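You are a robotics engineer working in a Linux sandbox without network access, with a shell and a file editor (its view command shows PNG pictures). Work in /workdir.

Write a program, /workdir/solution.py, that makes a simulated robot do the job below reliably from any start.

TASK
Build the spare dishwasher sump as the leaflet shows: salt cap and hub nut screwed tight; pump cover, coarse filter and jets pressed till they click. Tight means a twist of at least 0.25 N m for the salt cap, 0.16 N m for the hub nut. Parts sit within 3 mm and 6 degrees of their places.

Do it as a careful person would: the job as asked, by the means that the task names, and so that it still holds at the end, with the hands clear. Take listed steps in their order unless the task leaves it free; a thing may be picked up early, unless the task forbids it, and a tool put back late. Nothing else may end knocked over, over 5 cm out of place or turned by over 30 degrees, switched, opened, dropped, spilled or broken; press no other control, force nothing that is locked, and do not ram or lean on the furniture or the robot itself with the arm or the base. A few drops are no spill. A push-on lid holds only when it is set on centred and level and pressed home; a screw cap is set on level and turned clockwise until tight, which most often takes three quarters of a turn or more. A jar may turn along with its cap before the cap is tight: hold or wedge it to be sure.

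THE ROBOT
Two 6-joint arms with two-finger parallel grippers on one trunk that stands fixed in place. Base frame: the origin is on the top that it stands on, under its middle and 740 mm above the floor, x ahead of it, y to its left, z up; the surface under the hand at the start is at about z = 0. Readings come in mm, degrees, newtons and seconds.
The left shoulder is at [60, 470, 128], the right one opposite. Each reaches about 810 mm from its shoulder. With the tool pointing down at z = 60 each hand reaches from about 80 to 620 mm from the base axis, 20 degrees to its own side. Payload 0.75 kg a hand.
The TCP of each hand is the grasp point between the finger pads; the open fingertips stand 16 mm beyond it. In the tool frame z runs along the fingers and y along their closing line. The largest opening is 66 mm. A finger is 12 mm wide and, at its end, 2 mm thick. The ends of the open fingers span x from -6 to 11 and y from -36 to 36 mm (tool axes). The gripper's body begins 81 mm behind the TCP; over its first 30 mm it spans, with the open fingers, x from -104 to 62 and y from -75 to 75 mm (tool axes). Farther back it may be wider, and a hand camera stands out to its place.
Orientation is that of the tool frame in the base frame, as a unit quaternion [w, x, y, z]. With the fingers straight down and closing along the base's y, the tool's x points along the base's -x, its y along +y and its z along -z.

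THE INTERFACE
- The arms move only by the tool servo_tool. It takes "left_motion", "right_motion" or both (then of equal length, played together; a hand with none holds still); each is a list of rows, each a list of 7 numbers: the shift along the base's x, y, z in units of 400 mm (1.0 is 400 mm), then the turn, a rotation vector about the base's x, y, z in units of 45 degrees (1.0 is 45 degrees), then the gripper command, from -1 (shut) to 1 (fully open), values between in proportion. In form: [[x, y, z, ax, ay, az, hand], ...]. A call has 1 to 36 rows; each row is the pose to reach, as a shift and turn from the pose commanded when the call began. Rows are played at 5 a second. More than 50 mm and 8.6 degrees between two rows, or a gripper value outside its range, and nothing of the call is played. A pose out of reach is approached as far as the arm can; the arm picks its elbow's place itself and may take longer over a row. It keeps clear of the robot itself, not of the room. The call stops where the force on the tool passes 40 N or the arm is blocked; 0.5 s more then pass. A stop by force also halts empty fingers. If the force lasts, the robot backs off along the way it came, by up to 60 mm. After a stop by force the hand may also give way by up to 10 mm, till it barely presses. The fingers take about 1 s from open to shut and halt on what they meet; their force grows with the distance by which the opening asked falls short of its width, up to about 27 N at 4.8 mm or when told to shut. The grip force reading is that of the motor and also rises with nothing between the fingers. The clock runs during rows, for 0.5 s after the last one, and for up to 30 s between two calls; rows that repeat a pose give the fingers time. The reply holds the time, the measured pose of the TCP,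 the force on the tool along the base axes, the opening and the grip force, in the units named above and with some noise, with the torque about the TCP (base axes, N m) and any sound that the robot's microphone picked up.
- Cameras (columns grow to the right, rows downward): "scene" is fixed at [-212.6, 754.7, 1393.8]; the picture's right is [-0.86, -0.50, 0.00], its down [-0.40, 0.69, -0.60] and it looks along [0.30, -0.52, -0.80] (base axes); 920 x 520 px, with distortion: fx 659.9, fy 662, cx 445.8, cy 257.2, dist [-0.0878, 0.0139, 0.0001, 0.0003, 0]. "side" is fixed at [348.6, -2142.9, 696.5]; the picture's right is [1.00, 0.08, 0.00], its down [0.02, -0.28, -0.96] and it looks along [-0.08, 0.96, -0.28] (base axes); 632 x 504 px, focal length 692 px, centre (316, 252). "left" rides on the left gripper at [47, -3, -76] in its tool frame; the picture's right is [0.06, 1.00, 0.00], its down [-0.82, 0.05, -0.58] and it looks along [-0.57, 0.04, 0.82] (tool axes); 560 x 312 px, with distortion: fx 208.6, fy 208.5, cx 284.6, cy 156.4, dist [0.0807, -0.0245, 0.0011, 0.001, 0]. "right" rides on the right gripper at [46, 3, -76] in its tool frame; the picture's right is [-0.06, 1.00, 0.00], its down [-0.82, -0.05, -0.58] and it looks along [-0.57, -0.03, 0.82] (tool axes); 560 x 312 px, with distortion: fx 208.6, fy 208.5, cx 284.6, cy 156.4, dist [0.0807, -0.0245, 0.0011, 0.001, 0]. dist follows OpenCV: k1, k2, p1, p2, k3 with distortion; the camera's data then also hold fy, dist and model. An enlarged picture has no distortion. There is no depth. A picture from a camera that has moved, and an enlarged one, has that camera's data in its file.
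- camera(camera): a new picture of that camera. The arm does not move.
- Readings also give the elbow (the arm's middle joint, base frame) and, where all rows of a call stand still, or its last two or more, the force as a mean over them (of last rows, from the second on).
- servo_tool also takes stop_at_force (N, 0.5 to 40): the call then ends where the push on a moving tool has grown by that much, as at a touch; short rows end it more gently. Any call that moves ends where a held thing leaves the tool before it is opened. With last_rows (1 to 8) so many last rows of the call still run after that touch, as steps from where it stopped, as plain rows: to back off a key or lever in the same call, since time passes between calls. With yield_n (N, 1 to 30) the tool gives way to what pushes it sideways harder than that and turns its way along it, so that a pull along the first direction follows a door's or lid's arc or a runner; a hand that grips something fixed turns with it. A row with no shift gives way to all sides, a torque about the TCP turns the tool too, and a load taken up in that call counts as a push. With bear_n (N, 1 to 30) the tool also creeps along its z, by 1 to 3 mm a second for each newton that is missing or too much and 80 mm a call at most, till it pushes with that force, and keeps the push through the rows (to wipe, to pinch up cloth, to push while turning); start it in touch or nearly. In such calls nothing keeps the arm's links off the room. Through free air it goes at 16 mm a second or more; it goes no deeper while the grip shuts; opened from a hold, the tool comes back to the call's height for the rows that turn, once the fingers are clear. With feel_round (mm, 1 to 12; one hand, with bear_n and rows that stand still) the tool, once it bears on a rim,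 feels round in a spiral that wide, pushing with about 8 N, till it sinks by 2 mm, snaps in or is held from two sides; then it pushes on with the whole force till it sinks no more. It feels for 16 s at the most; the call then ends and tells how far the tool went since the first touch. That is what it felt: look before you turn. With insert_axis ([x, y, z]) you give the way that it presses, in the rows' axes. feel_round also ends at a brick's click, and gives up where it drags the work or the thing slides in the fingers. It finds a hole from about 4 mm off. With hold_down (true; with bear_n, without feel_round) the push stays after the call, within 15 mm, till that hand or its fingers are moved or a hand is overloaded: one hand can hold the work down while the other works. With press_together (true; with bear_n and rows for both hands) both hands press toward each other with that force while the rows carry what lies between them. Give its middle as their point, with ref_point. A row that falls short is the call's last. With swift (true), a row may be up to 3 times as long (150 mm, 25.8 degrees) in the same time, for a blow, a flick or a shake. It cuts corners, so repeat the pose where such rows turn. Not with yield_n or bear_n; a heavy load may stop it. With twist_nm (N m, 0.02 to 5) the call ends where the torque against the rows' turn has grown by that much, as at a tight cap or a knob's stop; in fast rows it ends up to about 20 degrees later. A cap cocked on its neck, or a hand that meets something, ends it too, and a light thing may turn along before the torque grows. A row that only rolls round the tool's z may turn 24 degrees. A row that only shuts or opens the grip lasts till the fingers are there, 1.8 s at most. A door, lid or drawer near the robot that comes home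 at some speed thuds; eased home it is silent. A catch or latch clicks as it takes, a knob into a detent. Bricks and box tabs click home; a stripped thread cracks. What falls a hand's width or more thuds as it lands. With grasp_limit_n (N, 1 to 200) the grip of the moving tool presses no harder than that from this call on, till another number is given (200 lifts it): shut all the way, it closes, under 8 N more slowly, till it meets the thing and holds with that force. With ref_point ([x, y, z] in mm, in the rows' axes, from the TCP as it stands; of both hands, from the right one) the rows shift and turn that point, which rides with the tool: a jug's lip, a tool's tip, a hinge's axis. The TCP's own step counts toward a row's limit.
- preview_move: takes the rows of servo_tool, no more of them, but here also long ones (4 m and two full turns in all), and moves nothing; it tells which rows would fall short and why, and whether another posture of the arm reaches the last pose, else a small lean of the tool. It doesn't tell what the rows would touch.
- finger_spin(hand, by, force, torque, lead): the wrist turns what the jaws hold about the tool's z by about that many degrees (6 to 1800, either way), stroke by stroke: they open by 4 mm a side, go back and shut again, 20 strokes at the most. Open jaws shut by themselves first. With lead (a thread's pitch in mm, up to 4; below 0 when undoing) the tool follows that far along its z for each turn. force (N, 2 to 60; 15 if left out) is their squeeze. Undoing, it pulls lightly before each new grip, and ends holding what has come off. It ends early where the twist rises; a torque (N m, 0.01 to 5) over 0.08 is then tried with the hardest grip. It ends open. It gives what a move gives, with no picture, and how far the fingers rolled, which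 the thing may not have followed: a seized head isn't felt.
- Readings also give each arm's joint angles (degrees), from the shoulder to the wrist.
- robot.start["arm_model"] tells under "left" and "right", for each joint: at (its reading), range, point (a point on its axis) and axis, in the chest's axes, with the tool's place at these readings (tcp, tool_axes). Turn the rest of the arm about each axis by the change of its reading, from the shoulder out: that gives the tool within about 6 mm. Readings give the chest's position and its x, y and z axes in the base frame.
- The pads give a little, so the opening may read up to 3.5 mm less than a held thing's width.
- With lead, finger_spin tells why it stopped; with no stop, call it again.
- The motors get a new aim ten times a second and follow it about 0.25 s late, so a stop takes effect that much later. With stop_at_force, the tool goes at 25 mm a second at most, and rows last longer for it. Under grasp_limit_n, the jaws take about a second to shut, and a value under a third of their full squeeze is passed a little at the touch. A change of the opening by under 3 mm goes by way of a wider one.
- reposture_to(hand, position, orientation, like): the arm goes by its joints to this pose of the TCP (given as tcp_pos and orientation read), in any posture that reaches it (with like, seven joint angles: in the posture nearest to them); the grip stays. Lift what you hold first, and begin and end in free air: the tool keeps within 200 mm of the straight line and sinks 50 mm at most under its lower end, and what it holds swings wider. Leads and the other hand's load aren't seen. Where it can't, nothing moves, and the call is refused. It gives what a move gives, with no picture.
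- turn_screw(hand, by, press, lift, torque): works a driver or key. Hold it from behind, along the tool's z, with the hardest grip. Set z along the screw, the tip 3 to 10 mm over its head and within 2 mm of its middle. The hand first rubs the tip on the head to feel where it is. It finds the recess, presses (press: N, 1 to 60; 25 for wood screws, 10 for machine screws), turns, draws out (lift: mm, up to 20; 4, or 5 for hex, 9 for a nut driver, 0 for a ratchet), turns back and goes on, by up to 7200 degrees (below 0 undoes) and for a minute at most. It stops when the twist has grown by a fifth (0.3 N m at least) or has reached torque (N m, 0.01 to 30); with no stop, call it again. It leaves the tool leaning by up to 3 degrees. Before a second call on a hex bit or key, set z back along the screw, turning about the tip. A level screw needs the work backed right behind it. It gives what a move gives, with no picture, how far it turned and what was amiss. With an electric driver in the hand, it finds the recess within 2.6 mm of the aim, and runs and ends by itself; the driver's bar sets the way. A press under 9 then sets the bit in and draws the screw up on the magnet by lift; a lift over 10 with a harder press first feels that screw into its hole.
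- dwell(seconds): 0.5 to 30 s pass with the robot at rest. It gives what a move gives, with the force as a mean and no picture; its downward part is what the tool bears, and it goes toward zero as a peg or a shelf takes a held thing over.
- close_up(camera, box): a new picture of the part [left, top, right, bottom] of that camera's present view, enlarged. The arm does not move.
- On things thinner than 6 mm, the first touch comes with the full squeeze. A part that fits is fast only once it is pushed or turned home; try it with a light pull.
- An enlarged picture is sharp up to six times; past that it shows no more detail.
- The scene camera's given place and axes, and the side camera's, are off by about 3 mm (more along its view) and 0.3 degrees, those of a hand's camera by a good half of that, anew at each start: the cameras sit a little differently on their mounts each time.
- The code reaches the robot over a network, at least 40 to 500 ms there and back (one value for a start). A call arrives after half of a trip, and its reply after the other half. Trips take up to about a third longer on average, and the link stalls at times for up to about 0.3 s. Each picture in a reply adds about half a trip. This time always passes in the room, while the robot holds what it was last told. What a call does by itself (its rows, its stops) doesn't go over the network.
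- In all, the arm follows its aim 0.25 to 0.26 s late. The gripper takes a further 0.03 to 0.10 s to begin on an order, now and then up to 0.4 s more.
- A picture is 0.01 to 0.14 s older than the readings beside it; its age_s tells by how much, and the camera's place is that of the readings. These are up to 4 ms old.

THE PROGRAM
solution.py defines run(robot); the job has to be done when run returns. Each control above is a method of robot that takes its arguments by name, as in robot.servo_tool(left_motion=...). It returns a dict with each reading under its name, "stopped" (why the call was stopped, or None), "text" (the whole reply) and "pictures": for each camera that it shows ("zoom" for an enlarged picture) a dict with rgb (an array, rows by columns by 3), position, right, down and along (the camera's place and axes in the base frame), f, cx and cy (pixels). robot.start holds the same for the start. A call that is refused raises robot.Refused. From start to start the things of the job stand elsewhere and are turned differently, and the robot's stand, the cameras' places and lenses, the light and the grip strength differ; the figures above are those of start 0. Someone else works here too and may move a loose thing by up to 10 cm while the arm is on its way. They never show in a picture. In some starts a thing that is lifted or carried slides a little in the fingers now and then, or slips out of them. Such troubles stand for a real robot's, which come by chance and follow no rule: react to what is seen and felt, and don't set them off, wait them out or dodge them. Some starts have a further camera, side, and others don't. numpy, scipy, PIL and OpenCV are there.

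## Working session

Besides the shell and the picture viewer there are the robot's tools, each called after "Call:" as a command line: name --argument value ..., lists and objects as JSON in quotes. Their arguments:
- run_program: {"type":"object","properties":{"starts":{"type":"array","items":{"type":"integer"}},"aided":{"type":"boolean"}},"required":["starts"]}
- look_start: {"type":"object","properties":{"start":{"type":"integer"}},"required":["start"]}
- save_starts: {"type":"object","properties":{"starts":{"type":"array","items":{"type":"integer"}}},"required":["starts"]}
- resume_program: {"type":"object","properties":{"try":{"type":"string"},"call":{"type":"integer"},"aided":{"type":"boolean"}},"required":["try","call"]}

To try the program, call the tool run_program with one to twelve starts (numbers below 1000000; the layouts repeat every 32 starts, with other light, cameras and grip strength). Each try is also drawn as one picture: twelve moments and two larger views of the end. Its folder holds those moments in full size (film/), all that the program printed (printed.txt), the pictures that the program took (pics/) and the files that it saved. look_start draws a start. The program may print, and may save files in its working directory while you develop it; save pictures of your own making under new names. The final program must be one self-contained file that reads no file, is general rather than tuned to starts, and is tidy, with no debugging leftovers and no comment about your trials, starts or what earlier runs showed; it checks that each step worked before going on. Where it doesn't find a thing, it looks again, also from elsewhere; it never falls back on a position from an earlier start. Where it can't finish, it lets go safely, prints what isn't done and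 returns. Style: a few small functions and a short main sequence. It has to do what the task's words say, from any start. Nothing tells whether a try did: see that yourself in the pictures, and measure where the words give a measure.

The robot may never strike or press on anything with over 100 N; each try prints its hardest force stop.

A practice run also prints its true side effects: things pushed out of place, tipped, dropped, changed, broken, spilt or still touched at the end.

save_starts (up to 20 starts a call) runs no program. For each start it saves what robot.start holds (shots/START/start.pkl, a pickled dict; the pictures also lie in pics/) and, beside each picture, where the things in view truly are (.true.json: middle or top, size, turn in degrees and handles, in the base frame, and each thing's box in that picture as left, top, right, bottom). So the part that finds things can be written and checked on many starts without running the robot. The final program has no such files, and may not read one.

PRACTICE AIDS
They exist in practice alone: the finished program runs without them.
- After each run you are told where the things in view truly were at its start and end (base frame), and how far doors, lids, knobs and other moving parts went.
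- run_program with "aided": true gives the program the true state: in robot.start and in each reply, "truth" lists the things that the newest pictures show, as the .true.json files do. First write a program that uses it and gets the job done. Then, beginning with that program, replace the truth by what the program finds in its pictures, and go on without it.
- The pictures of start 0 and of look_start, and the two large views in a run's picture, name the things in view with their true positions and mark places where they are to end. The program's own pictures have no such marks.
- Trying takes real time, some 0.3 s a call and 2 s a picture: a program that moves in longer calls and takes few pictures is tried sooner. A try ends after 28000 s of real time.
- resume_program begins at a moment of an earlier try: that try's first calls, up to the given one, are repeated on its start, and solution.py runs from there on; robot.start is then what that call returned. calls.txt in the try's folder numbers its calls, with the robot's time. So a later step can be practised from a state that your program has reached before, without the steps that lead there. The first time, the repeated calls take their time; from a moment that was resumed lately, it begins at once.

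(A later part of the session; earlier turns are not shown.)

Call:
run_program --starts '[2034,2046,2047,2048,2049,2050,2051,2052,2053,2054,2055,2056]'

```text
start 2034: the program ran to its end; ended at 1757 s after 952 calls; force stops 0; side effects: none; picture: runs/049_start2034/film.png
truly, at the start (base frame, mm): sump base middle [339.0, -86.0, 66.0], turned -92.0 degrees; pump impeller middle [191.0, -274.0, 14.0], turned -89.0 degrees; fine filter middle [190.0, 101.0, 25.0], turned -79.0 degrees; flat sieve middle [347.0, 199.0, 8.0], turned -94.0 degrees; salt seal middle [445.0, -329.0, 4.0], turned -92.0 degrees; thrust ring middle [290.0, -267.0, 5.0], turned -93.0 degrees; spray arm middle [184.0, -98.0, 12.0], turned -82.0 degrees; hub washer middle [403.0, -267.0, 4.0], turned -92.0 degrees; pump cover middle [183.0, -359.0, 14.0], turned -82.0 degrees; coarse filter middle [130.0, 194.0, 32.0], turned -126.0 degrees; salt cap middle [563.0, -365.0, 10.0], turned -51.0 degrees; hub nut middle [458.0, 145.0, 10.0], turned -89.0 degrees; blue jet middle [292.0, -341.0, 8.0], turned -114.0 degrees; blue jet middle [335.0, -427.0, 8.0], turned -61.0 degrees; blue jet middle [282.0, -382.0, 8.0], turned -104.0 degrees; blue jet middle [245.0, -261.0, 8.0], turned -101.0 degrees
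truly, at the end (base frame, mm): sump base middle [332.0, -92.0, 66.0], turned -95.0 degrees; pump impeller middle [281.0, -164.0, 24.0], turned -63.0 degrees; fine filter middle [321.0, -7.0, 35.0], turned -69.0 degrees; flat sieve middle [320.0, -8.0, 48.0], turned -114.0 degrees; salt seal middle [368.0, -191.0, 44.0], turned -98.0 degrees; thrust ring middle [333.0, -93.0, 87.0], turned -127.0 degrees; spray arm middle [333.0, -93.0, 103.0], turned -93.0 degrees; hub washer middle [333.0, -93.0, 113.0], turned 42.0 degrees; pump cover middle [281.0, -164.0, 47.0], turned -69.0 degrees; coarse filter middle [321.0, -7.0, 46.0], turned -116.0 degrees; salt cap middle [369.0, -191.0, 58.0], turned 113.0 degrees; hub nut middle [333.0, -93.0, 128.0], turned -115.0 degrees; blue jet middle [336.0, -43.0, 115.0], turned -74.0 degrees; blue jet middle [338.0, -8.0, 115.0], turned -1.0 degrees; blue jet middle [328.0, -178.0, 115.0], turned -61.0 degrees; blue jet middle [330.0, -143.0, 115.0], turned -104.0 degrees

start 2046: the program ran to its end; ended at 1492 s after 984 calls; force stops 0; side effects: none; picture: runs/049_start2046/film.png
truly, at the start (base frame, mm): sump base middle [361.0, -86.0, 66.0], turned -93.0 degrees; pump impeller middle [93.0, -189.0, 14.0], turned -72.0 degrees; fine filter middle [222.0, 122.0, 25.0], turned -76.0 degrees; flat sieve middle [331.0, 173.0, 8.0], turned -97.0 degrees; salt seal middle [448.0, -312.0, 4.0], turned -89.0 degrees; thrust ring middle [278.0, -277.0, 5.0], turned -78.0 degrees; spray arm middle [194.0, -85.0, 12.0], turned -80.0 degrees; hub washer middle [363.0, -278.0, 4.0], turned -62.0 degrees; pump cover middle [192.0, -371.0, 14.0], turned -94.0 degrees; coarse filter middle [135.0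, 133.0, 32.0], turned -69.0 degrees; salt cap middle [492.0, -390.0, 10.0], turned -81.0 degrees; hub nut middle [426.0, 142.0, 10.0], turned -105.0 degrees; blue jet middle [193.0, -255.0, 8.0], turned -64.0 degrees; blue jet middle [289.0, -393.0, 8.0], turned -61.0 degrees; blue jet middle [337.0, -350.0, 8.0], turned -93.0 degrees; blue jet middle [243.0, -327.0, 8.0], turned -85.0 degrees
truly, at the end (base frame, mm): sump base middle [359.0, -89.0, 66.0], turned -94.0 degrees; fine filter middle [346.0, -3.0, 35.0], turned -81.0 degrees; flat sieve middle [346.0, -2.0, 48.0], turned -117.0 degrees; salt seal middle [398.0, -186.0, 44.0], turned -107.0 degrees; thrust ring middle [360.0, -89.0, 87.0], turned -81.0 degrees; spray arm middle [360.0, -89.0, 103.0], turned -94.0 degrees; hub washer middle [360.0, -89.0, 113.0], turned 114.0 degrees; pump cover middle [309.0, -161.0, 47.0], turned -41.0 degrees; coarse filter middle [346.0, -3.0, 46.0], turned 153.0 degrees; salt cap middle [398.0, -186.0, 58.0], turned -61.0 degrees; hub nut middle [360.0, -89.0, 128.0], turned -145.0 degrees; blue jet middle [355.0, -174.0, 115.0], turned -52.0 degrees; blue jet middle [357.0, -139.0, 115.0], turned -4.0 degrees; blue jet middle [366.0, -4.0, 115.0], turned 146.0 degrees; blue jet middle [364.0, -39.0, 115.0], turned -73.0 degrees; orange jet middle [353.0, -209.0, 115.0], turned -73.0 degrees
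Trying again: the pump cover is not where it was.

start 2047: the program ran to its end; ended at 1637 s after 1037 calls; force stops 0; side effects: none; picture: runs/049_start2047/film.png
truly, at the start (base frame, mm): sump base middle [376.0, -83.0, 66.0], turned -95.0 degrees; pump impeller middle [207.0, -289.0, 14.0], turned -88.0 degrees; fine filter middle [253.0, 167.0, 25.0], turned -73.0 degrees; flat sieve middle [379.0, 201.0, 8.0], turned -96.0 degrees; salt seal middle [438.0, -326.0, 4.0], turned -90.0 degrees; thrust ring middle [286.0, -291.0, 5.0], turned -90.0 degrees; spray arm middle [185.0, -105.0, 12.0], turned -66.0 degrees; hub washer middle [354.0, -273.0, 4.0], turned -81.0 degrees; pump cover middle [127.0, -314.0, 14.0], turned -119.0 degrees; coarse filter middle [121.0, 152.0, 32.0], turned -60.0 degrees; salt cap middle [522.0, -355.0, 10.0], turned -102.0 degrees; hub nut middle [433.0, 105.0, 10.0], turned -106.0 degrees; blue jet middle [249.0, -336.0, 8.0], turned -93.0 degrees; blue jet middle [288.0, -366.0, 8.0], turned -52.0 degrees; blue jet middle [333.0, -347.0, 8.0], turned -84.0 degrees; blue jet middle [458.0, -267.0, 8.0], turned -115.0 degrees
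truly, at the end (base frame, mm): sump base middle [371.0, -91.0, 66.0], turned -96.0 degrees; fine filter middle [361.0, -4.0, 35.0], turned 53.0 degrees; flat sieve middle [361.0, -4.0, 48.0], turned 153.0 degrees; salt seal middle [405.0, -190.0, 44.0], turned -97.0 degrees; spray arm middle [372.0, -91.0, 103.0], turned -97.0 degrees; hub washer middle [372.0, -91.0, 113.0], turned 105.0 degrees; pump cover middle [318.0, -160.0, 47.0], turned -140.0 degrees; coarse filter middle [361.0, -4.0, 46.0], turned 171.0 degrees; salt cap middle [405.0, -190.0, 58.0], turned -159.0 degrees; hub nut middle [372.0, -91.0, 128.0], turned -103.0 degrees; blue jet middle [366.0, -140.0, 115.0], turned -57.0 degrees; blue jet middle [361.0, -175.0, 115.0], turned -13.0 degrees; blue jet middle [379.0, -41.0, 115.0], turned -61.0 degrees; blue jet middle [383.0, -7.0, 115.0], turned -121.0 degrees; orange jet middle [357.0, -210.0, 115.0], turned -66.0 degrees; orange jet middle [388.0, 28.0, 115.0], turned 101.0 degrees
Trying again: the spray arm does not lie along the base.

start 2048: the program ran to its end; ended at 1707 s after 980 calls; force stops 0; side effects: none; picture: runs/049_start2048/film.png
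truly, at the start (base frame, mm): sump base middle [351.0, -92.0, 66.0], turned -90.0 degrees; pump impeller middle [228.0, -295.0, 14.0], turned -71.0 degrees; fine filter middle [230.0, 163.0, 25.0], turned -88.0 degrees; flat sieve middle [354.0, 150.0, 8.0], turned -102.0 degrees; salt seal middle [441.0, -299.0, 4.0], turned -91.0 degrees; thrust ring middle [298.0, -280.0, 5.0], turned -74.0 degrees; spray arm middle [196.0, -109.0, 12.0], turned -81.0 degrees; hub washer middle [348.0, -296.0, 4.0], turned -93.0 degrees; pump cover middle [154.0, -332.0, 14.0], turned -126.0 degrees; coarse filter middle [116.0, 119.0, 32.0], turned -127.0 degrees; salt cap middle [461.0, -387.0, 10.0], turned -68.0 degrees; hub nut middle [451.0, 107.0, 10.0], turned -90.0 degrees; blue jet middle [244.0, -375.0, 8.0], turned -107.0 degrees; blue jet middle [393.0, -433.0, 8.0], turned -54.0 degrees; blue jet middle [317.0, -344.0, 8.0], turned -78.0 degrees; blue jet middle [333.0, -420.0, 8.0], turned -54.0 degrees
truly, at the end (base frame, mm): sump base middle [349.0, -93.0, 66.0], turned -90.0 degrees; pump impeller middle [304.0, -167.0, 24.0], turned -102.0 degrees; fine filter middle [332.0, -8.0, 35.0], turned -91.0 degrees; flat sieve middle [331.0, -8.0, 48.0], turned -117.0 degrees; salt seal middle [393.0, -188.0, 44.0], turned -92.0 degrees; thrust ring middle [350.0, -93.0, 87.0], turned 46.0 degrees; spray arm middle [350.0, -93.0, 103.0], turned -91.0 degrees; hub washer middle [350.0, -93.0, 113.0], turned -111.0 degrees; pump cover middle [304.0, -167.0, 47.0], turned -143.0 degrees; coarse filter middle [332.0, -8.0, 46.0], turned 98.0 degrees; salt cap middle [394.0, -188.0, 58.0], turned -41.0 degrees; hub nut middle [350.0, -93.0, 128.0], turned -141.0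 degrees; blue jet middle [348.0, -178.0, 115.0], turned -47.0 degrees; blue jet middle [351.0, -43.0, 115.0], turned -8.0 degrees; blue jet middle [349.0, -143.0, 115.0], turned -40.0 degrees; blue jet middle [352.0, -8.0, 115.0], turned -160.0 degrees

start 2049: the program ran to its end; ended at 1451 s after 954 calls; force stops 0; side effects: none; picture: runs/049_start2049/film.png
truly, at the start (base frame, mm): sump base middle [376.0, -88.0, 66.0], turned -85.0 degrees; pump impeller middle [170.0, -280.0, 14.0], turned -87.0 degrees; fine filter middle [180.0, 96.0, 25.0], turned -71.0 degrees; flat sieve middle [342.0, 166.0, 8.0], turned -105.0 degrees; salt seal middle [431.0, -289.0, 4.0], turned -89.0 degrees; thrust ring middle [275.0, -280.0, 5.0], turned -87.0 degrees; spray arm middle [188.0, -96.0, 12.0], turned -106.0 degrees; hub washer middle [327.0, -276.0, 4.0], turned -103.0 degrees; pump cover middle [191.0, -356.0, 14.0], turned -73.0 degrees; coarse filter middle [180.0, 221.0, 32.0], turned -93.0 degrees; salt cap middle [491.0, -381.0, 10.0], turned -127.0 degrees; hub nut middle [447.0, 98.0, 10.0], turned -86.0 degrees; blue jet middle [274.0, -349.0, 8.0], turned -98.0 degrees; blue jet middle [256.0, -384.0, 8.0], turned -98.0 degrees; blue jet middle [329.0, -347.0, 8.0], turned -77.0 degrees; blue jet middle [319.0, -391.0, 8.0], turned -55.0 degrees
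truly, at the end (base frame, mm): sump base middle [372.0, -92.0, 66.0], turned -86.0 degrees; fine filter middle [348.0, -9.0, 35.0], turned 68.0 degrees; flat sieve middle [349.0, -9.0, 48.0], turned 4.0 degrees; salt seal middle [424.0, -183.0, 44.0], turned -115.0 degrees; thrust ring middle [373.0, -91.0, 87.0], turned -84.0 degrees; spray arm middle [374.0, -92.0, 103.0], turned -87.0 degrees; hub washer middle [374.0, -92.0, 113.0], turned -145.0 degrees; pump cover middle [332.0, -169.0, 47.0], turned -70.0 degrees; coarse filter middle [348.0, -9.0, 46.0], turned 124.0 degrees; salt cap middle [423.0, -184.0, 58.0], turned -114.0 degrees; hub nut middle [373.0, -91.0, 128.0], turned -89.0 degrees; blue jet middle [377.0, -141.0, 115.0], turned -49.0 degrees; blue jet middle [379.0, -176.0, 115.0], turned -48.0 degrees; blue jet middle [371.0, -42.0, 115.0], turned -60.0 degrees; blue jet middle [369.0, -7.0, 115.0], turned -169.0 degrees; orange jet middle [381.0, -211.0, 115.0], turned -65.0 degrees

start 2050: the program ran to its end; ended at 1716 s after 1091 calls; force stops 0; side effects: none; picture: runs/049_start2050/film.png
truly, at the start (base frame, mm): sump base middle [372.0, -94.0, 66.0], turned -86.0 degrees; pump impeller middle [217.0, -257.0, 14.0], turned -115.0 degrees; fine filter middle [185.0, 139.0, 25.0], turned -126.0 degrees; flat sieve middle [332.0, 143.0, 8.0], turned -95.0 degrees; salt seal middle [435.0, -309.0, 4.0], turned -101.0 degrees; thrust ring middle [309.0, -299.0, 5.0], turned -87.0 degrees; spray arm middle [166.0, -71.0, 12.0], turned -78.0 degrees; hub washer middle [365.0, -299.0, 4.0], turned -87.0 degrees; pump cover middle [141.0, -250.0, 14.0], turned -87.0 degrees; coarse filter middle [205.0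, 227.0, 32.0], turned -78.0 degrees; salt cap middle [456.0, -417.0, 10.0], turned -101.0 degrees; hub nut middle [453.0, 105.0, 10.0], turned -106.0 degrees; blue jet middle [184.0, -311.0, 8.0], turned -102.0 degrees; blue jet middle [216.0, -400.0, 8.0], turned -76.0 degrees; blue jet middle [252.0, -371.0, 8.0], turned -121.0 degrees; blue jet middle [295.0, -411.0, 8.0], turned -99.0 degrees
truly, at the end (base frame, mm): sump base middle [371.0, -95.0, 66.0], turned -86.0 degrees; pump impeller middle [332.0, -173.0, 24.0], turned -156.0 degrees; fine filter middle [347.0, -12.0, 35.0], turned -121.0 degrees; flat sieve middle [348.0, -12.0, 48.0], turned 59.0 degrees; salt seal middle [422.0, -188.0, 44.0], turned -112.0 degrees; thrust ring middle [373.0, -96.0, 87.0], turned -82.0 degrees; spray arm middle [373.0, -95.0, 103.0], turned -87.0 degrees; hub washer middle [373.0, -95.0, 113.0], turned 21.0 degrees; pump cover middle [331.0, -173.0, 47.0], turned -115.0 degrees; coarse filter middle [347.0, -12.0, 46.0], turned -39.0 degrees; salt cap middle [422.0, -187.0, 58.0], turned -89.0 degrees; hub nut middle [372.0, -95.0, 128.0], turned -175.0 degrees; blue jet middle [378.0, -180.0, 115.0], turned -82.0 degrees; blue jet middle [370.0, -45.0, 115.0], turned -43.0 degrees; blue jet middle [376.0, -145.0, 115.0], turned -77.0 degrees; blue jet middle [368.0, -10.0, 115.0], turned 145.0 degrees
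Trying again: the coarse filter is not where it was.
Trying again: the coarse filter did not go home.

start 2051: the program ran to its end; ended at 1397 s after 946 calls; force stops 0; side effects: none; picture: runs/049_start2051/film.png
truly, at the start (base frame, mm): sump base middle [361.0, -80.0, 66.0], turned -89.0 degrees; pump impeller middle [230.0, -339.0, 14.0], turned -92.0 degrees; fine filter middle [126.0, 67.0, 25.0], turned -117.0 degrees; flat sieve middle [350.0, 205.0, 8.0], turned -99.0 degrees; salt seal middle [433.0, -281.0, 4.0], turned -87.0 degrees; thrust ring middle [314.0, -271.0, 5.0], turned -69.0 degrees; spray arm middle [166.0, -122.0, 12.0], turned -89.0 degrees; hub washer middle [366.0, -259.0, 4.0], turned -92.0 degrees; pump cover middle [115.0, -317.0, 14.0], turned -62.0 degrees; coarse filter middle [211.0, 193.0, 32.0], turned -81.0 degrees; salt cap middle [501.0, -377.0, 10.0], turned -63.0 degrees; hub nut middle [450.0, 157.0, 10.0], turned -128.0 degrees; blue jet middle [282.0, -320.0, 8.0], turned -85.0 degrees; blue jet middle [177.0, -368.0, 8.0], turned -110.0 degrees; blue jet middle [262.0, -284.0, 8.0], turned -90.0 degrees; blue jet middle [300.0, -367.0, 8.0], turned -113.0 degrees
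truly, at the end (base frame, mm): sump base middle [356.0, -89.0, 66.0], turned -91.0 degrees; pump impeller middle [310.0, -163.0, 24.0], turned -123.0 degrees; fine filter middle [338.0, -4.0, 35.0], turned -133.0 degrees; flat sieve middle [338.0, -5.0, 48.0], turned -115.0 degrees; salt seal middle [400.0, -185.0, 44.0], turned -103.0 degrees; thrust ring middle [358.0, -89.0, 87.0], turned -100.0 degrees; spray arm middle [358.0, -89.0, 103.0], turned -92.0 degrees; hub washer middle [358.0, -89.0, 113.0], turned -123.0 degrees; pump cover middle [311.0, -163.0, 47.0], turned -93.0 degrees; coarse filter middle [338.0, -4.0, 46.0], turned 173.0 degrees; salt cap middle [400.0, -184.0, 58.0], turned -39.0 degrees; hub nut middle [358.0, -89.0, 128.0], turned -165.0 degrees; blue jet middle [360.0, -4.0, 115.0], turned 139.0 degrees; blue jet middle [355.0, -174.0, 115.0], turned -83.0 degrees; blue jet middle [356.0, -139.0, 115.0], turned -108.0 degrees; blue jet middle [359.0, -39.0, 115.0], turned -70.0 degrees

start 2052: the program ran to its end; ended at 1476 s after 936 calls; force stops 0; side effects: none; picture: runs/049_start2052/film.png
truly, at the start (base frame, mm): sump base middle [383.0, -95.0, 66.0], turned -91.0 degrees; pump impeller middle [232.0, -279.0, 14.0], turned -57.0 degrees; fine filter middle [160.0, 84.0, 25.0], turned -79.0 degrees; flat sieve middle [350.0, 183.0, 8.0], turned -106.0 degrees; salt seal middle [433.0, -288.0, 4.0], turned -80.0 degrees; thrust ring middle [318.0, -286.0, 5.0], turned -95.0 degrees; spray arm middle [244.0, -69.0, 12.0], turned -96.0 degrees; hub washer middle [372.0, -294.0, 4.0], turned -93.0 degrees; pump cover middle [142.0, -260.0, 14.0], turned -101.0 degrees; coarse filter middle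 [216.0, 207.0, 32.0], turned -59.0 degrees; salt cap middle [489.0, -374.0, 10.0], turned -101.0 degrees; hub nut middle [457.0, 139.0, 10.0], turned -86.0 degrees; blue jet middle [287.0, -347.0, 8.0], turned -82.0 degrees; blue jet middle [237.0, -344.0, 8.0], turned -110.0 degrees; blue jet middle [417.0, -353.0, 8.0], turned -86.0 degrees; blue jet middle [277.0, -402.0, 8.0], turned -72.0 degrees
truly, at the end (base frame, mm): sump base middle [381.0, -96.0, 66.0], turned -91.0 degrees; pump impeller middle [335.0, -170.0, 24.0], turned -73.0 degrees; fine filter middle [364.0, -11.0, 35.0], turned 101.0 degrees; flat sieve middle [364.0, -11.0, 48.0], turned 43.0 degrees; salt seal middle [426.0, -192.0, 44.0], turned -96.0 degrees; thrust ring middle [383.0, -96.0, 87.0], turned -171.0 degrees; spray arm middle [383.0, -96.0, 103.0], turned -92.0 degrees; hub washer middle [383.0, -96.0, 113.0], turned 11.0 degrees; pump cover middle [335.0, -170.0, 47.0], turned -132.0 degrees; coarse filter middle [364.0, -11.0, 46.0], turned 91.0 degrees; salt cap middle [425.0, -192.0, 58.0], turned -62.0 degrees; hub nut middle [383.0, -96.0, 128.0], turned -125.0 degrees; blue jet middle [386.0, -12.0, 115.0], turned 156.0 degrees; blue jet middle [379.0, -181.0, 115.0], turned -67.0 degrees; blue jet middle [384.0, -46.0, 115.0], turned -30.0 degrees; blue jet middle [381.0, -146.0, 115.0], turned -16.0 degrees

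start 2053: the program ran to its end; ended at 1614 s after 1026 calls; force stops 0; side effects: none; picture: runs/049_start2053/film.png
truly, at the start (base frame, mm): sump base middle [336.0, -81.0, 66.0], turned -90.0 degrees; pump impeller middle [217.0, -311.0, 14.0], turned -120.0 degrees; fine filter middle [210.0, 146.0, 25.0], turned -89.0 degrees; flat sieve middle [406.0, 196.0, 8.0], turned -80.0 degrees; salt seal middle [430.0, -284.0, 4.0], turned -98.0 degrees; thrust ring middle [280.0, -285.0, 5.0], turned -87.0 degrees; spray arm middle [161.0, -68.0, 12.0], turned -88.0 degrees; hub washer middle [454.0, -209.0, 4.0], turned -98.0 degrees; pump cover middle [128.0, -330.0, 14.0], turned -69.0 degrees; coarse filter middle [281.0, 228.0, 32.0], turned -65.0 degrees; salt cap middle [487.0, -376.0, 10.0], turned -78.0 degrees; hub nut middle [455.0, 82.0, 10.0], turned -90.0 degrees; blue jet middle [165.0, -231.0, 8.0], turned -100.0 degrees; blue jet middle [418.0, -365.0, 8.0], turned -129.0 degrees; blue jet middle [339.0, -319.0, 8.0], turned -103.0 degrees; blue jet middle [292.0, -421.0, 8.0], turned -73.0 degrees
truly, at the end (base frame, mm): sump base middle [325.0, -90.0, 66.0], turned -93.0 degrees; pump impeller middle [277.0, -163.0, 24.0], turned -79.0 degrees; fine filter middle [310.0, -4.0, 35.0], turned -91.0 degrees; flat sieve middle [309.0, -3.0, 48.0], turned -114.0 degrees; salt seal middle [366.0, -187.0, 44.0], turned -116.0 degrees; thrust ring middle [327.0, -91.0, 87.0], turned -75.0 degrees; spray arm middle [327.0, -91.0, 103.0], turned -93.0 degrees; hub washer middle [327.0, -91.0, 113.0], turned 125.0 degrees; pump cover middle [277.0, -163.0, 47.0], turned -70.0 degrees; coarse filter middle [310.0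, -4.0, 46.0], turned -68.0 degrees; salt cap middle [366.0, -187.0, 58.0], turned -56.0 degrees; hub nut middle [327.0, -90.0, 128.0], turned 143.0 degrees; blue jet middle [323.0, -176.0, 115.0], turned -83.0 degrees; blue jet middle [331.0, -6.0, 115.0], turned 136.0 degrees; blue jet middle [324.0, -141.0, 115.0], turned -84.0 degrees; blue jet middle [329.0, -41.0, 115.0], turned -30.0 degrees

start 2054: the program ran to its end; ended at 1673 s after 975 calls; force stops 0; side effects: none; picture: runs/049_start2054/film.png
truly, at the start (base frame, mm): sump base middle [329.0, -83.0, 66.0], turned -90.0 degrees; pump impeller middle [200.0, -296.0, 14.0], turned -85.0 degrees; fine filter middle [196.0, 92.0, 25.0], turned -84.0 degrees; flat sieve middle [358.0, 184.0, 8.0], turned -101.0 degrees; salt seal middle [425.0, -274.0, 4.0], turned -88.0 degrees; thrust ring middle [302.0, -282.0, 5.0], turned -85.0 degrees; spray arm middle [189.0, -91.0, 12.0], turned -94.0 degrees; hub washer middle [446.0, -184.0, 4.0], turned -92.0 degrees; pump cover middle [178.0, -371.0, 14.0], turned -79.0 degrees; coarse filter middle [228.0, 208.0, 32.0], turned -94.0 degrees; salt cap middle [520.0, -395.0, 10.0], turned -94.0 degrees; hub nut middle [460.0, 103.0, 10.0], turned -87.0 degrees; blue jet middle [246.0, -376.0, 8.0], turned -88.0 degrees; blue jet middle [269.0, -329.0, 8.0], turned -67.0 degrees; blue jet middle [366.0, -296.0, 8.0], turned -70.0 degrees; blue jet middle [319.0, -337.0, 8.0], turned -103.0 degrees
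truly, at the end (base frame, mm): sump base middle [324.0, -88.0, 66.0], turned -92.0 degrees; pump impeller middle [276.0, -161.0, 24.0], turned -42.0 degrees; fine filter middle [308.0, -3.0, 35.0], turned -71.0 degrees; flat sieve middle [308.0, -3.0, 48.0], turned -119.0 degrees; salt seal middle [365.0, -184.0, 44.0], turned -1.0 degrees; thrust ring middle [325.0, -88.0, 87.0], turned -72.0 degrees; spray arm middle [325.0, -88.0, 103.0], turned -91.0 degrees; hub washer middle [325.0, -88.0, 113.0], turned 179.0 degrees; pump cover middle [276.0, -161.0, 47.0], turned -36.0 degrees; coarse filter middle [308.0, -3.0, 46.0], turned -96.0 degrees; salt cap middle [365.0, -185.0, 58.0], turned -73.0 degrees; hub nut middle [325.0, -88.0, 128.0], turned -72.0 degrees; blue jet middle [326.0, -3.0, 115.0], turned -20.0 degrees; blue jet middle [324.0, -138.0, 115.0], turned -24.0 degrees; blue jet middle [324.0, -173.0, 115.0], turned -87.0 degrees; blue jet middle [325.0, -38.0, 115.0], turned -73.0 degrees
Trying again: the fingers did not get round the pump cover.
Trying again: the hub nut is not where it was.

start 2055: the program ran to its end; ended at 1610 s after 983 calls; force stops 0; side effects: none; picture: runs/049_start2055/film.png
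truly, at the start (base frame, mm): sump base middle [368.0, -95.0, 66.0], turned -86.0 degrees; pump impeller middle [222.0, -276.0, 14.0], turned -67.0 degrees; fine filter middle [227.0, 117.0, 25.0], turned -95.0 degrees; flat sieve middle [382.0, 196.0, 8.0], turned -76.0 degrees; salt seal middle [445.0, -290.0, 4.0], turned -90.0 degrees; thrust ring middle [286.0, -293.0, 5.0], turned -86.0 degrees; spray arm middle [163.0, -92.0, 12.0], turned -87.0 degrees; hub washer middle [375.0, -289.0, 4.0], turned -83.0 degrees; pump cover middle [86.0, -315.0, 14.0], turned -128.0 degrees; coarse filter middle [125.0, 110.0, 32.0], turned -108.0 degrees; salt cap middle [558.0, -372.0, 10.0], turned -90.0 degrees; hub nut middle [360.0, 91.0, 10.0], turned -102.0 degrees; blue jet middle [331.0, -295.0, 8.0], turned -72.0 degrees; blue jet middle [156.0, -372.0, 8.0], turned -81.0 degrees; blue jet middle [204.0, -330.0, 8.0], turned -99.0 degrees; blue jet middle [308.0, -423.0, 8.0], turned -68.0 degrees
truly, at the end (base frame, mm): sump base middle [366.0, -99.0, 66.0], turned -86.0 degrees; pump impeller middle [326.0, -176.0, 24.0], turned -92.0 degrees; fine filter middle [341.0, -16.0, 35.0], turned 105.0 degrees; flat sieve middle [341.0, -16.0, 48.0], turned 47.0 degrees; salt seal middle [416.0, -191.0, 44.0], turned -11.0 degrees; thrust ring middle [367.0, -98.0, 87.0], turned -81.0 degrees; spray arm middle [367.0, -99.0, 103.0], turned -86.0 degrees; hub washer middle [367.0, -99.0, 113.0], turned -93.0 degrees; pump cover middle [326.0, -176.0, 47.0], turned -172.0 degrees; coarse filter middle [341.0, -16.0, 46.0], turned 31.0 degrees; salt cap middle [417.0, -190.0, 58.0], turned 45.0 degrees; hub nut middle [367.0, -99.0, 128.0], turned -76.0 degrees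; blue jet middle [371.0, -149.0, 115.0], turned -9.0 degrees; blue jet middle [373.0, -184.0, 115.0], turned -30.0 degrees; blue jet middle [364.0, -49.0, 115.0], turned -64.0 degrees; blue jet middle [361.0, -14.0, 115.0], turned -168.0 degrees
Trying again: the pump cover is not where it was.

start 2056: the program ran to its end; ended at 1658 s after 1061 calls; force stops 0; side effects: none; picture: runs/049_start2056/film.png
truly, at the start (base frame, mm): sump base middle [363.0, -95.0, 66.0], turned -93.0 degrees; pump impeller middle [224.0, -280.0, 14.0], turned -102.0 degrees; fine filter middle [234.0, 160.0, 25.0], turned -89.0 degrees; flat sieve middle [362.0, 170.0, 8.0], turned -103.0 degrees; salt seal middle [433.0, -319.0, 4.0], turned -80.0 degrees; thrust ring middle [310.0, -283.0, 5.0], turned -93.0 degrees; spray arm middle [194.0, -88.0, 12.0], turned -75.0 degrees; hub washer middle [358.0, -301.0, 4.0], turned -88.0 degrees; pump cover middle [161.0, -366.0, 14.0], turned -78.0 degrees; coarse filter middle [91.0, 90.0, 32.0], turned -100.0 degrees; salt cap middle [523.0, -386.0, 10.0], turned -75.0 degrees; hub nut middle [457.0, 139.0, 10.0], turned -95.0 degrees; blue jet middle [228.0, -341.0, 8.0], turned -74.0 degrees; blue jet middle [231.0, -395.0, 8.0], turned -110.0 degrees; blue jet middle [296.0, -336.0, 8.0], turned -75.0 degrees; blue jet middle [284.0, -391.0, 8.0], turned -87.0 degrees
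truly, at the end (base frame, mm): sump base middle [362.0, -96.0, 66.0], turned -93.0 degrees; pump impeller middle [313.0, -168.0, 24.0], turned -60.0 degrees; fine filter middle [348.0, -10.0, 35.0], turned 42.0 degrees; flat sieve middle [349.0, -11.0, 48.0], turned 14.0 degrees; salt seal middle [401.0, -193.0, 44.0], turned -84.0 degrees; thrust ring middle [363.0, -96.0, 87.0], turned 38.0 degrees; spray arm middle [363.0, -96.0, 103.0], turned -92.0 degrees; hub washer middle [363.0, -96.0, 113.0], turned 13.0 degrees; pump cover middle [313.0, -168.0, 47.0], turned -36.0 degrees; coarse filter middle [348.0, -10.0, 46.0], turned 2.0 degrees; salt cap middle [401.0, -193.0, 58.0], turned -53.0 degrees; hub nut middle [363.0, -96.0, 128.0], turned -119.0 degrees; blue jet middle [359.0, -181.0, 115.0], turned -44.0 degrees; blue jet middle [365.0, -46.0, 115.0], turned -82.0 degrees; blue jet middle [361.0, -146.0, 115.0], turned -35.0 degrees; blue jet middle [366.0, -11.0, 115.0], turned -30.0 degrees
Trying again: the right hand has no free way to [ 96.  88. 126.].
Trying again: the orange jet did not go home.
Trying again: the orange jet did not go home.
```

```bash
cd /workdir; ls runs/049_start2056 runs/049_start2056/film; python3 - <<'EOF'
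import cv2,glob,numpy as np
ims=[]
for d in sorted(glob.glob('/workdir/runs/049_start*')):
    F=sorted(glob.glob(d+'/pics/*_right.png'),key=lambda f:int(f.split('/')[-1].split('_')[0]))
    im=cv2.imread(F[-1]); cv2.putText(im,d[-4:],(5,20),0,0.7,(0,255,255),2); ims.append(im)
cv2.imwrite('/workdir/tmp/a.png',np.vstack([np.hstack(ims[i:i+3]) for i in range(0,12,3)]))
EOF
```

```text
runs/049_start2056:
calls.txt
film
film.png
pics
printed.txt
solution.py

runs/049_start2056/film:
00_0s.png
01_83s.png
02_119s.png
03_187s.png
04_260s.png
05_401s.png
06_553s.png
07_805s.png
08_942s.png
09_1166s.png
10_1364s.png
11_1658s.png
```

View /workdir/tmp/a.png

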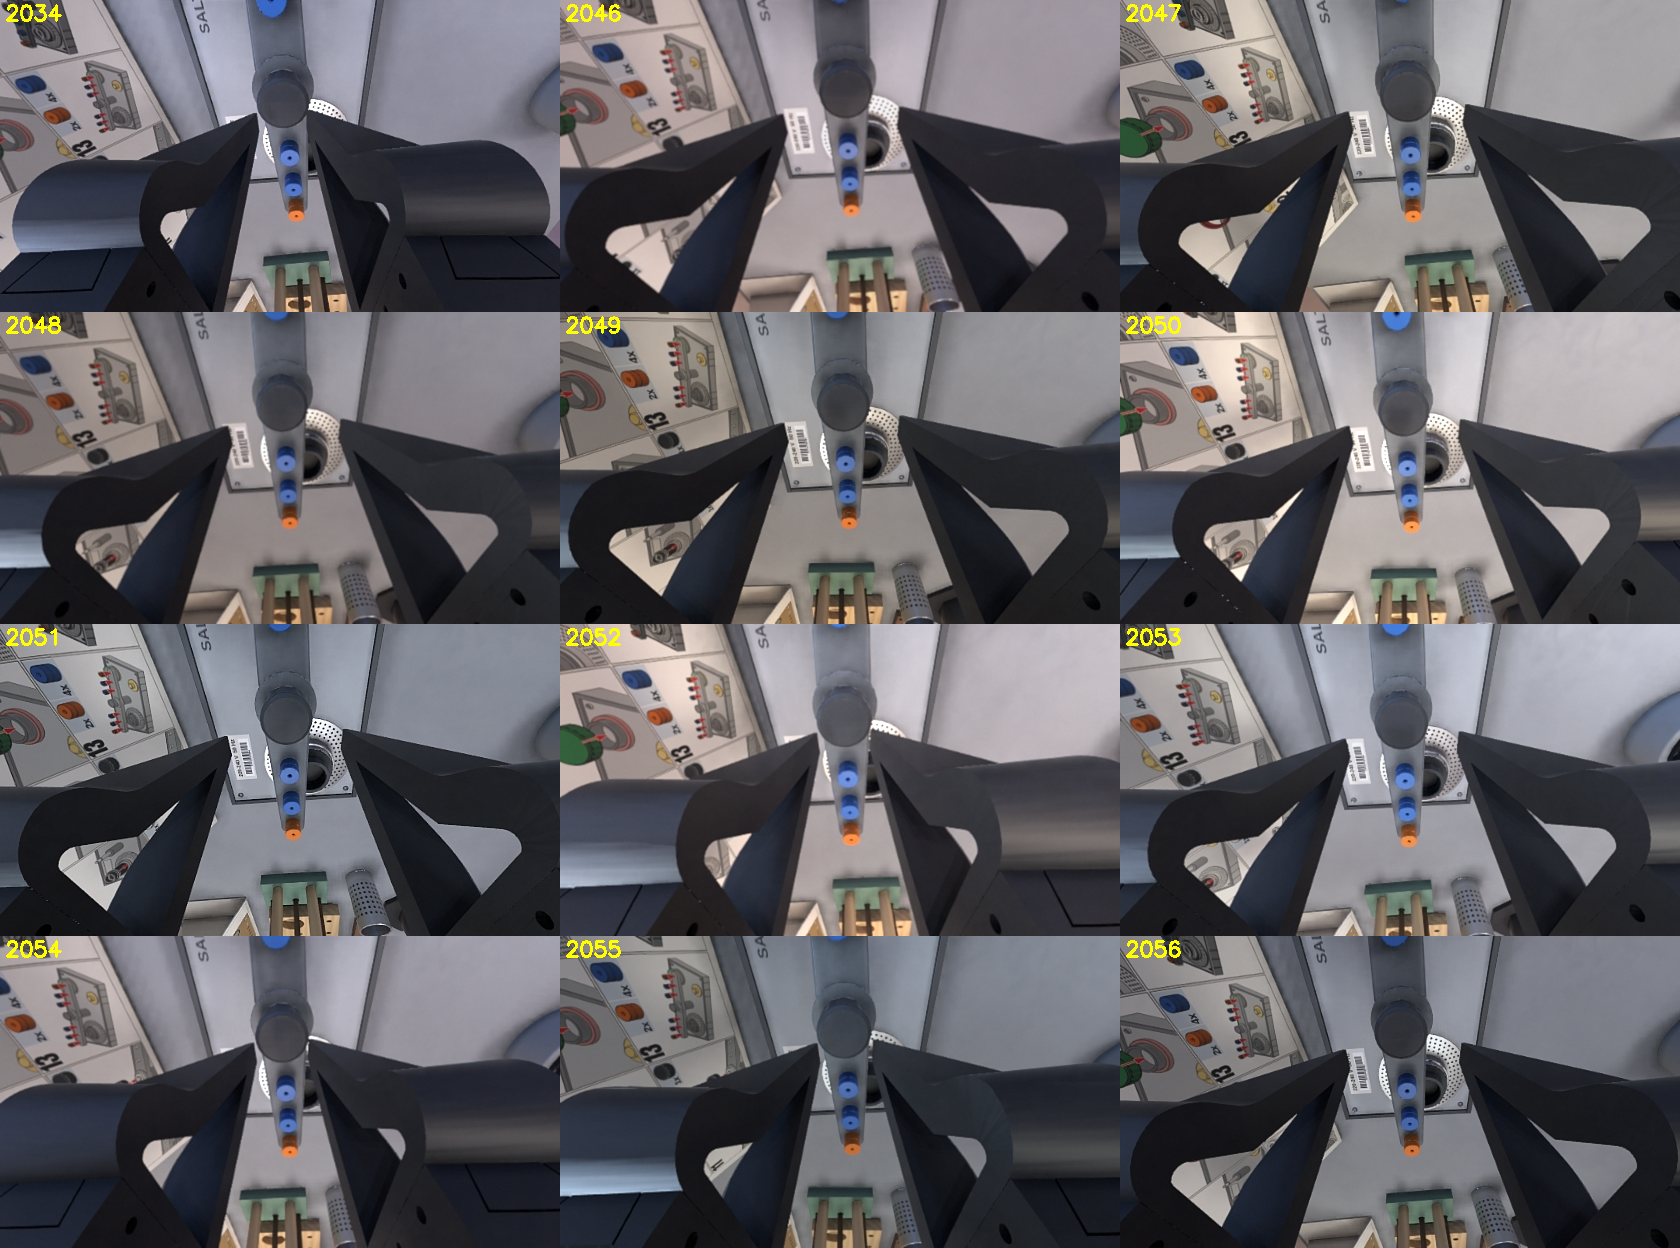

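View /workdir/runs/049_start2056/film.png

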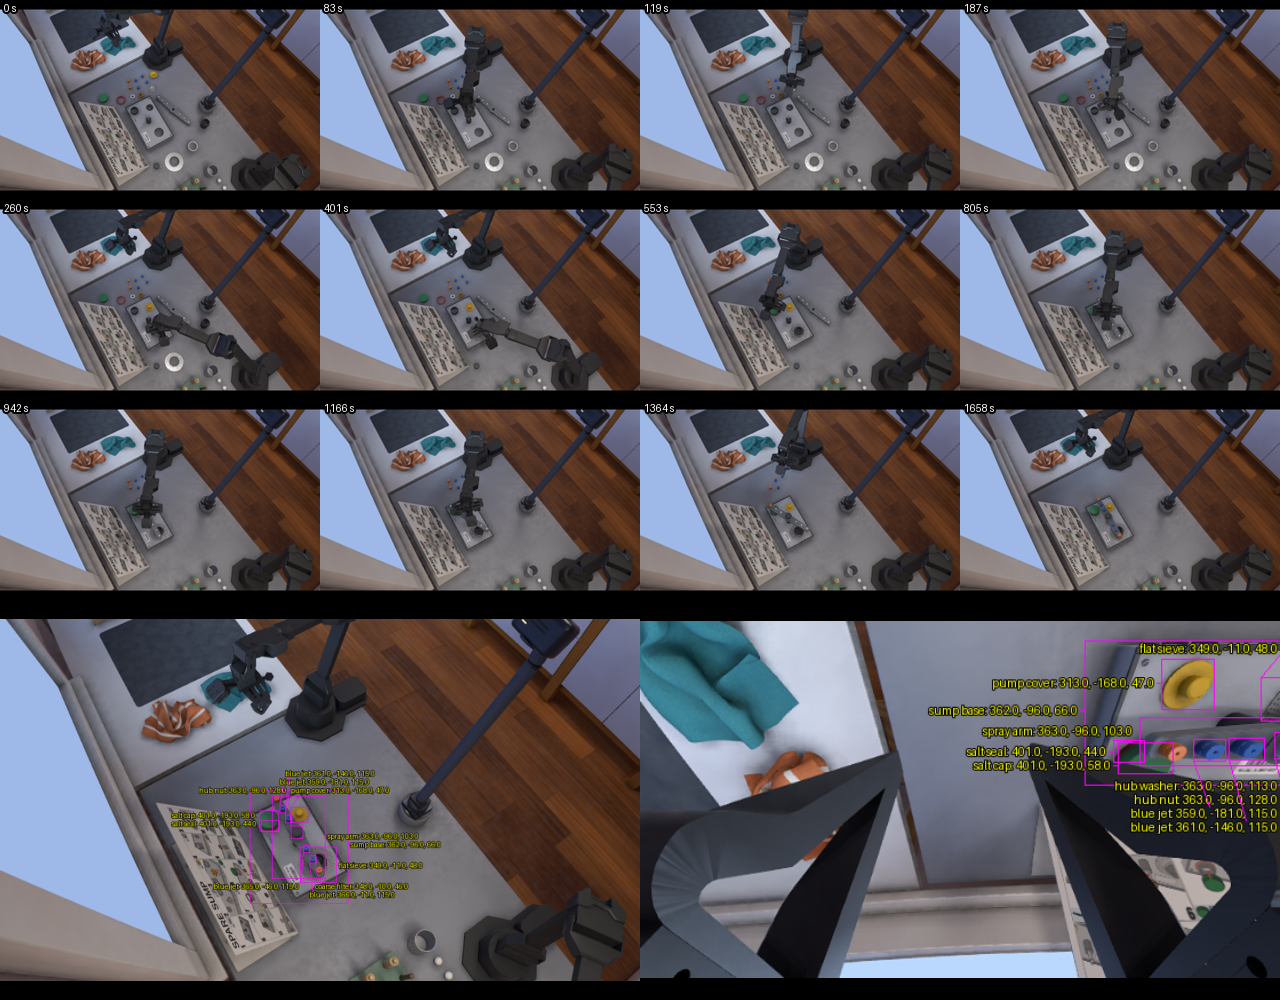

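```bash
cd /workdir && head -c 1200 runs/049_start2056/calls.txt; echo; for d in runs/049_start*; do echo $d $(grep -ci "snap" $d/calls.txt) $(grep -ciE "thud|slip|left the|crack|pop" $d/calls.txt) $(cmp $d/solution.py solution.py && echo same); done; grep -ihE "stop" runs/049_start*/calls.txt | cut -c1-200 | sed -E 's/[0-9.]+//g' | sort | uniq -c | sort -rn | head; python3 - <<'EOF'
import cv2,glob,numpy as np
ims=[]
for d in sorted(glob.glob('/workdir/runs/049_start*')):
    im=cv2.imread(d+'/film.png')[620:900,900:1280].copy(); cv2.putText(im,d[-4:],(5,270),0,0.7,(0,255,255),2); ims.append(im)
cv2.imwrite('/workdir/tmp/a.png',np.vstack([np.hstack(ims[i:i+4]) for i in range(0,12,4)]))
EOF
```

```text
1 1.1 s servo_tool
2 2.5 s servo_tool
3 3.6 s servo_tool
4 4.9 s servo_tool
5 6.7 s servo_tool
6 6.8 s close_up
7 7.0 s close_up
8 7.2 s close_up
9 41.3 s servo_tool
10 42.3 s servo_tool
11 42.5 s camera
12 46.6 s servo_tool
13 47.6 s servo_tool
14 47.7 s camera
15 49.6 s servo_tool
16 54.9 s servo_tool
17 55.0 s camera
18 59.2 s servo_tool
19 60.4 s servo_tool
20 60.5 s camera
21 63.5 s servo_tool
22 67.2 s servo_tool
23 70.0 s servo_tool
24 71.2 s servo_tool
25 71.3 s camera
26 75.6 s servo_tool
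27 76.6 s servo_tool
28 76.7 s camera
29 83.1 s servo_tool
30 84.1 s servo_tool
31 84.3 s camera
32 88.8 s servo_tool
33 89.8 s servo_tool
34 90.1 s camera
35 92.8 s servo_tool
36 95.5 s servo_tool
37 101.4 s servo_tool
38 103.8 s servo_tool
39 105.9 s servo_tool
40 106.0 s close_up
41 107.7 s servo_tool
42 108.9 s servo_tool
43 109.0 s close_up
44 110.3 s servo_tool
45 111.3 s servo_tool
46 112.3 s servo_tool
47 113.3 s servo_tool
48 114.4 s servo_tool
49 115.4 s servo_tool
50 116.4 s servo_tool
51 117.6 s servo_tool
52 117.7 s close_up
53 119.4 s servo_tool
54 120.6 s servo_tool
55 123.4 s servo_tool
56 125.7 s servo_tool
57 126.7 s servo_tool
58 126.8 s camera
59 127.5 s close_up
60 12
runs/049_start2034 0 0 same
runs/049_start2046 0 0 same
runs/049_start2047 0 0 same
runs/049_start2048 0 0 same
runs/049_start2049 0 0 same
runs/049_start2050 0 0 same
runs/049_start2051 0 0 same
runs/049_start2052 0 0 same
runs/049_start2053 0 0 same
runs/049_start2054 0 0 same
runs/049_start2055 0 0 same
runs/049_start2056 0 0 same
```

View /workdir/tmp/a.png

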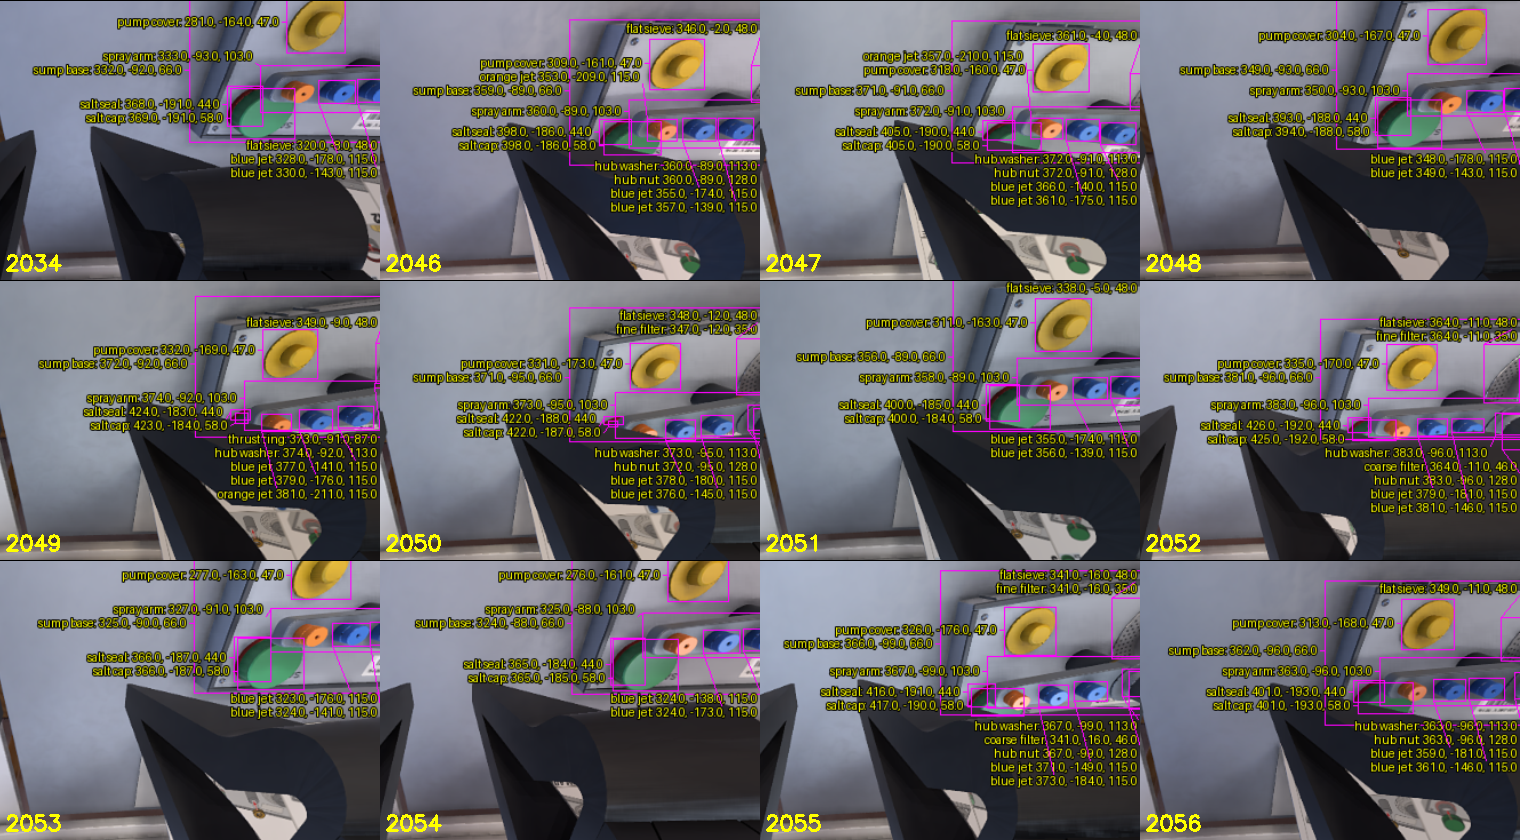

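```bash
cd /workdir && python3 - <<'EOF'
import cv2,glob,numpy as np,json
def files(s): return sorted((f for f in glob.glob(f'/workdir/runs/049_start{s}/pics/*.png') if '/000_' not in f),key=lambda f:int(f.split('/')[-1].split('_')[0]))
def sheet(F,fn,cols,w=280,h=156):
    ims=[]
    for f in F:
        im=cv2.resize(cv2.imread(f),(w,h),interpolation=cv2.INTER_AREA); cv2.putText(im,f.split('start')[1][:4]+' '+f.split('/')[-1][:-4],(3,12),0,0.42,(0,255,255),1); ims.append(im)
    ims+=[ims[0]*0]*(-len(ims)%cols); cv2.imwrite(fn,np.vstack([np.hstack(ims[i:i+cols]) for i in range(0,len(ims),cols)]))
F=[]
for s in 2046,2047,2049: F+=files(s)[13:19]
F+=files(2054)[18:30]
sheet(F,'/workdir/tmp/a.png',6)
f=files(2050); sheet(f[38:62],'/workdir/tmp/b.png',6)
f=files(2056); print(len(f)); sheet(f[-42:],'/workdir/tmp/c.png',6)
EOF
```

```text
159
```

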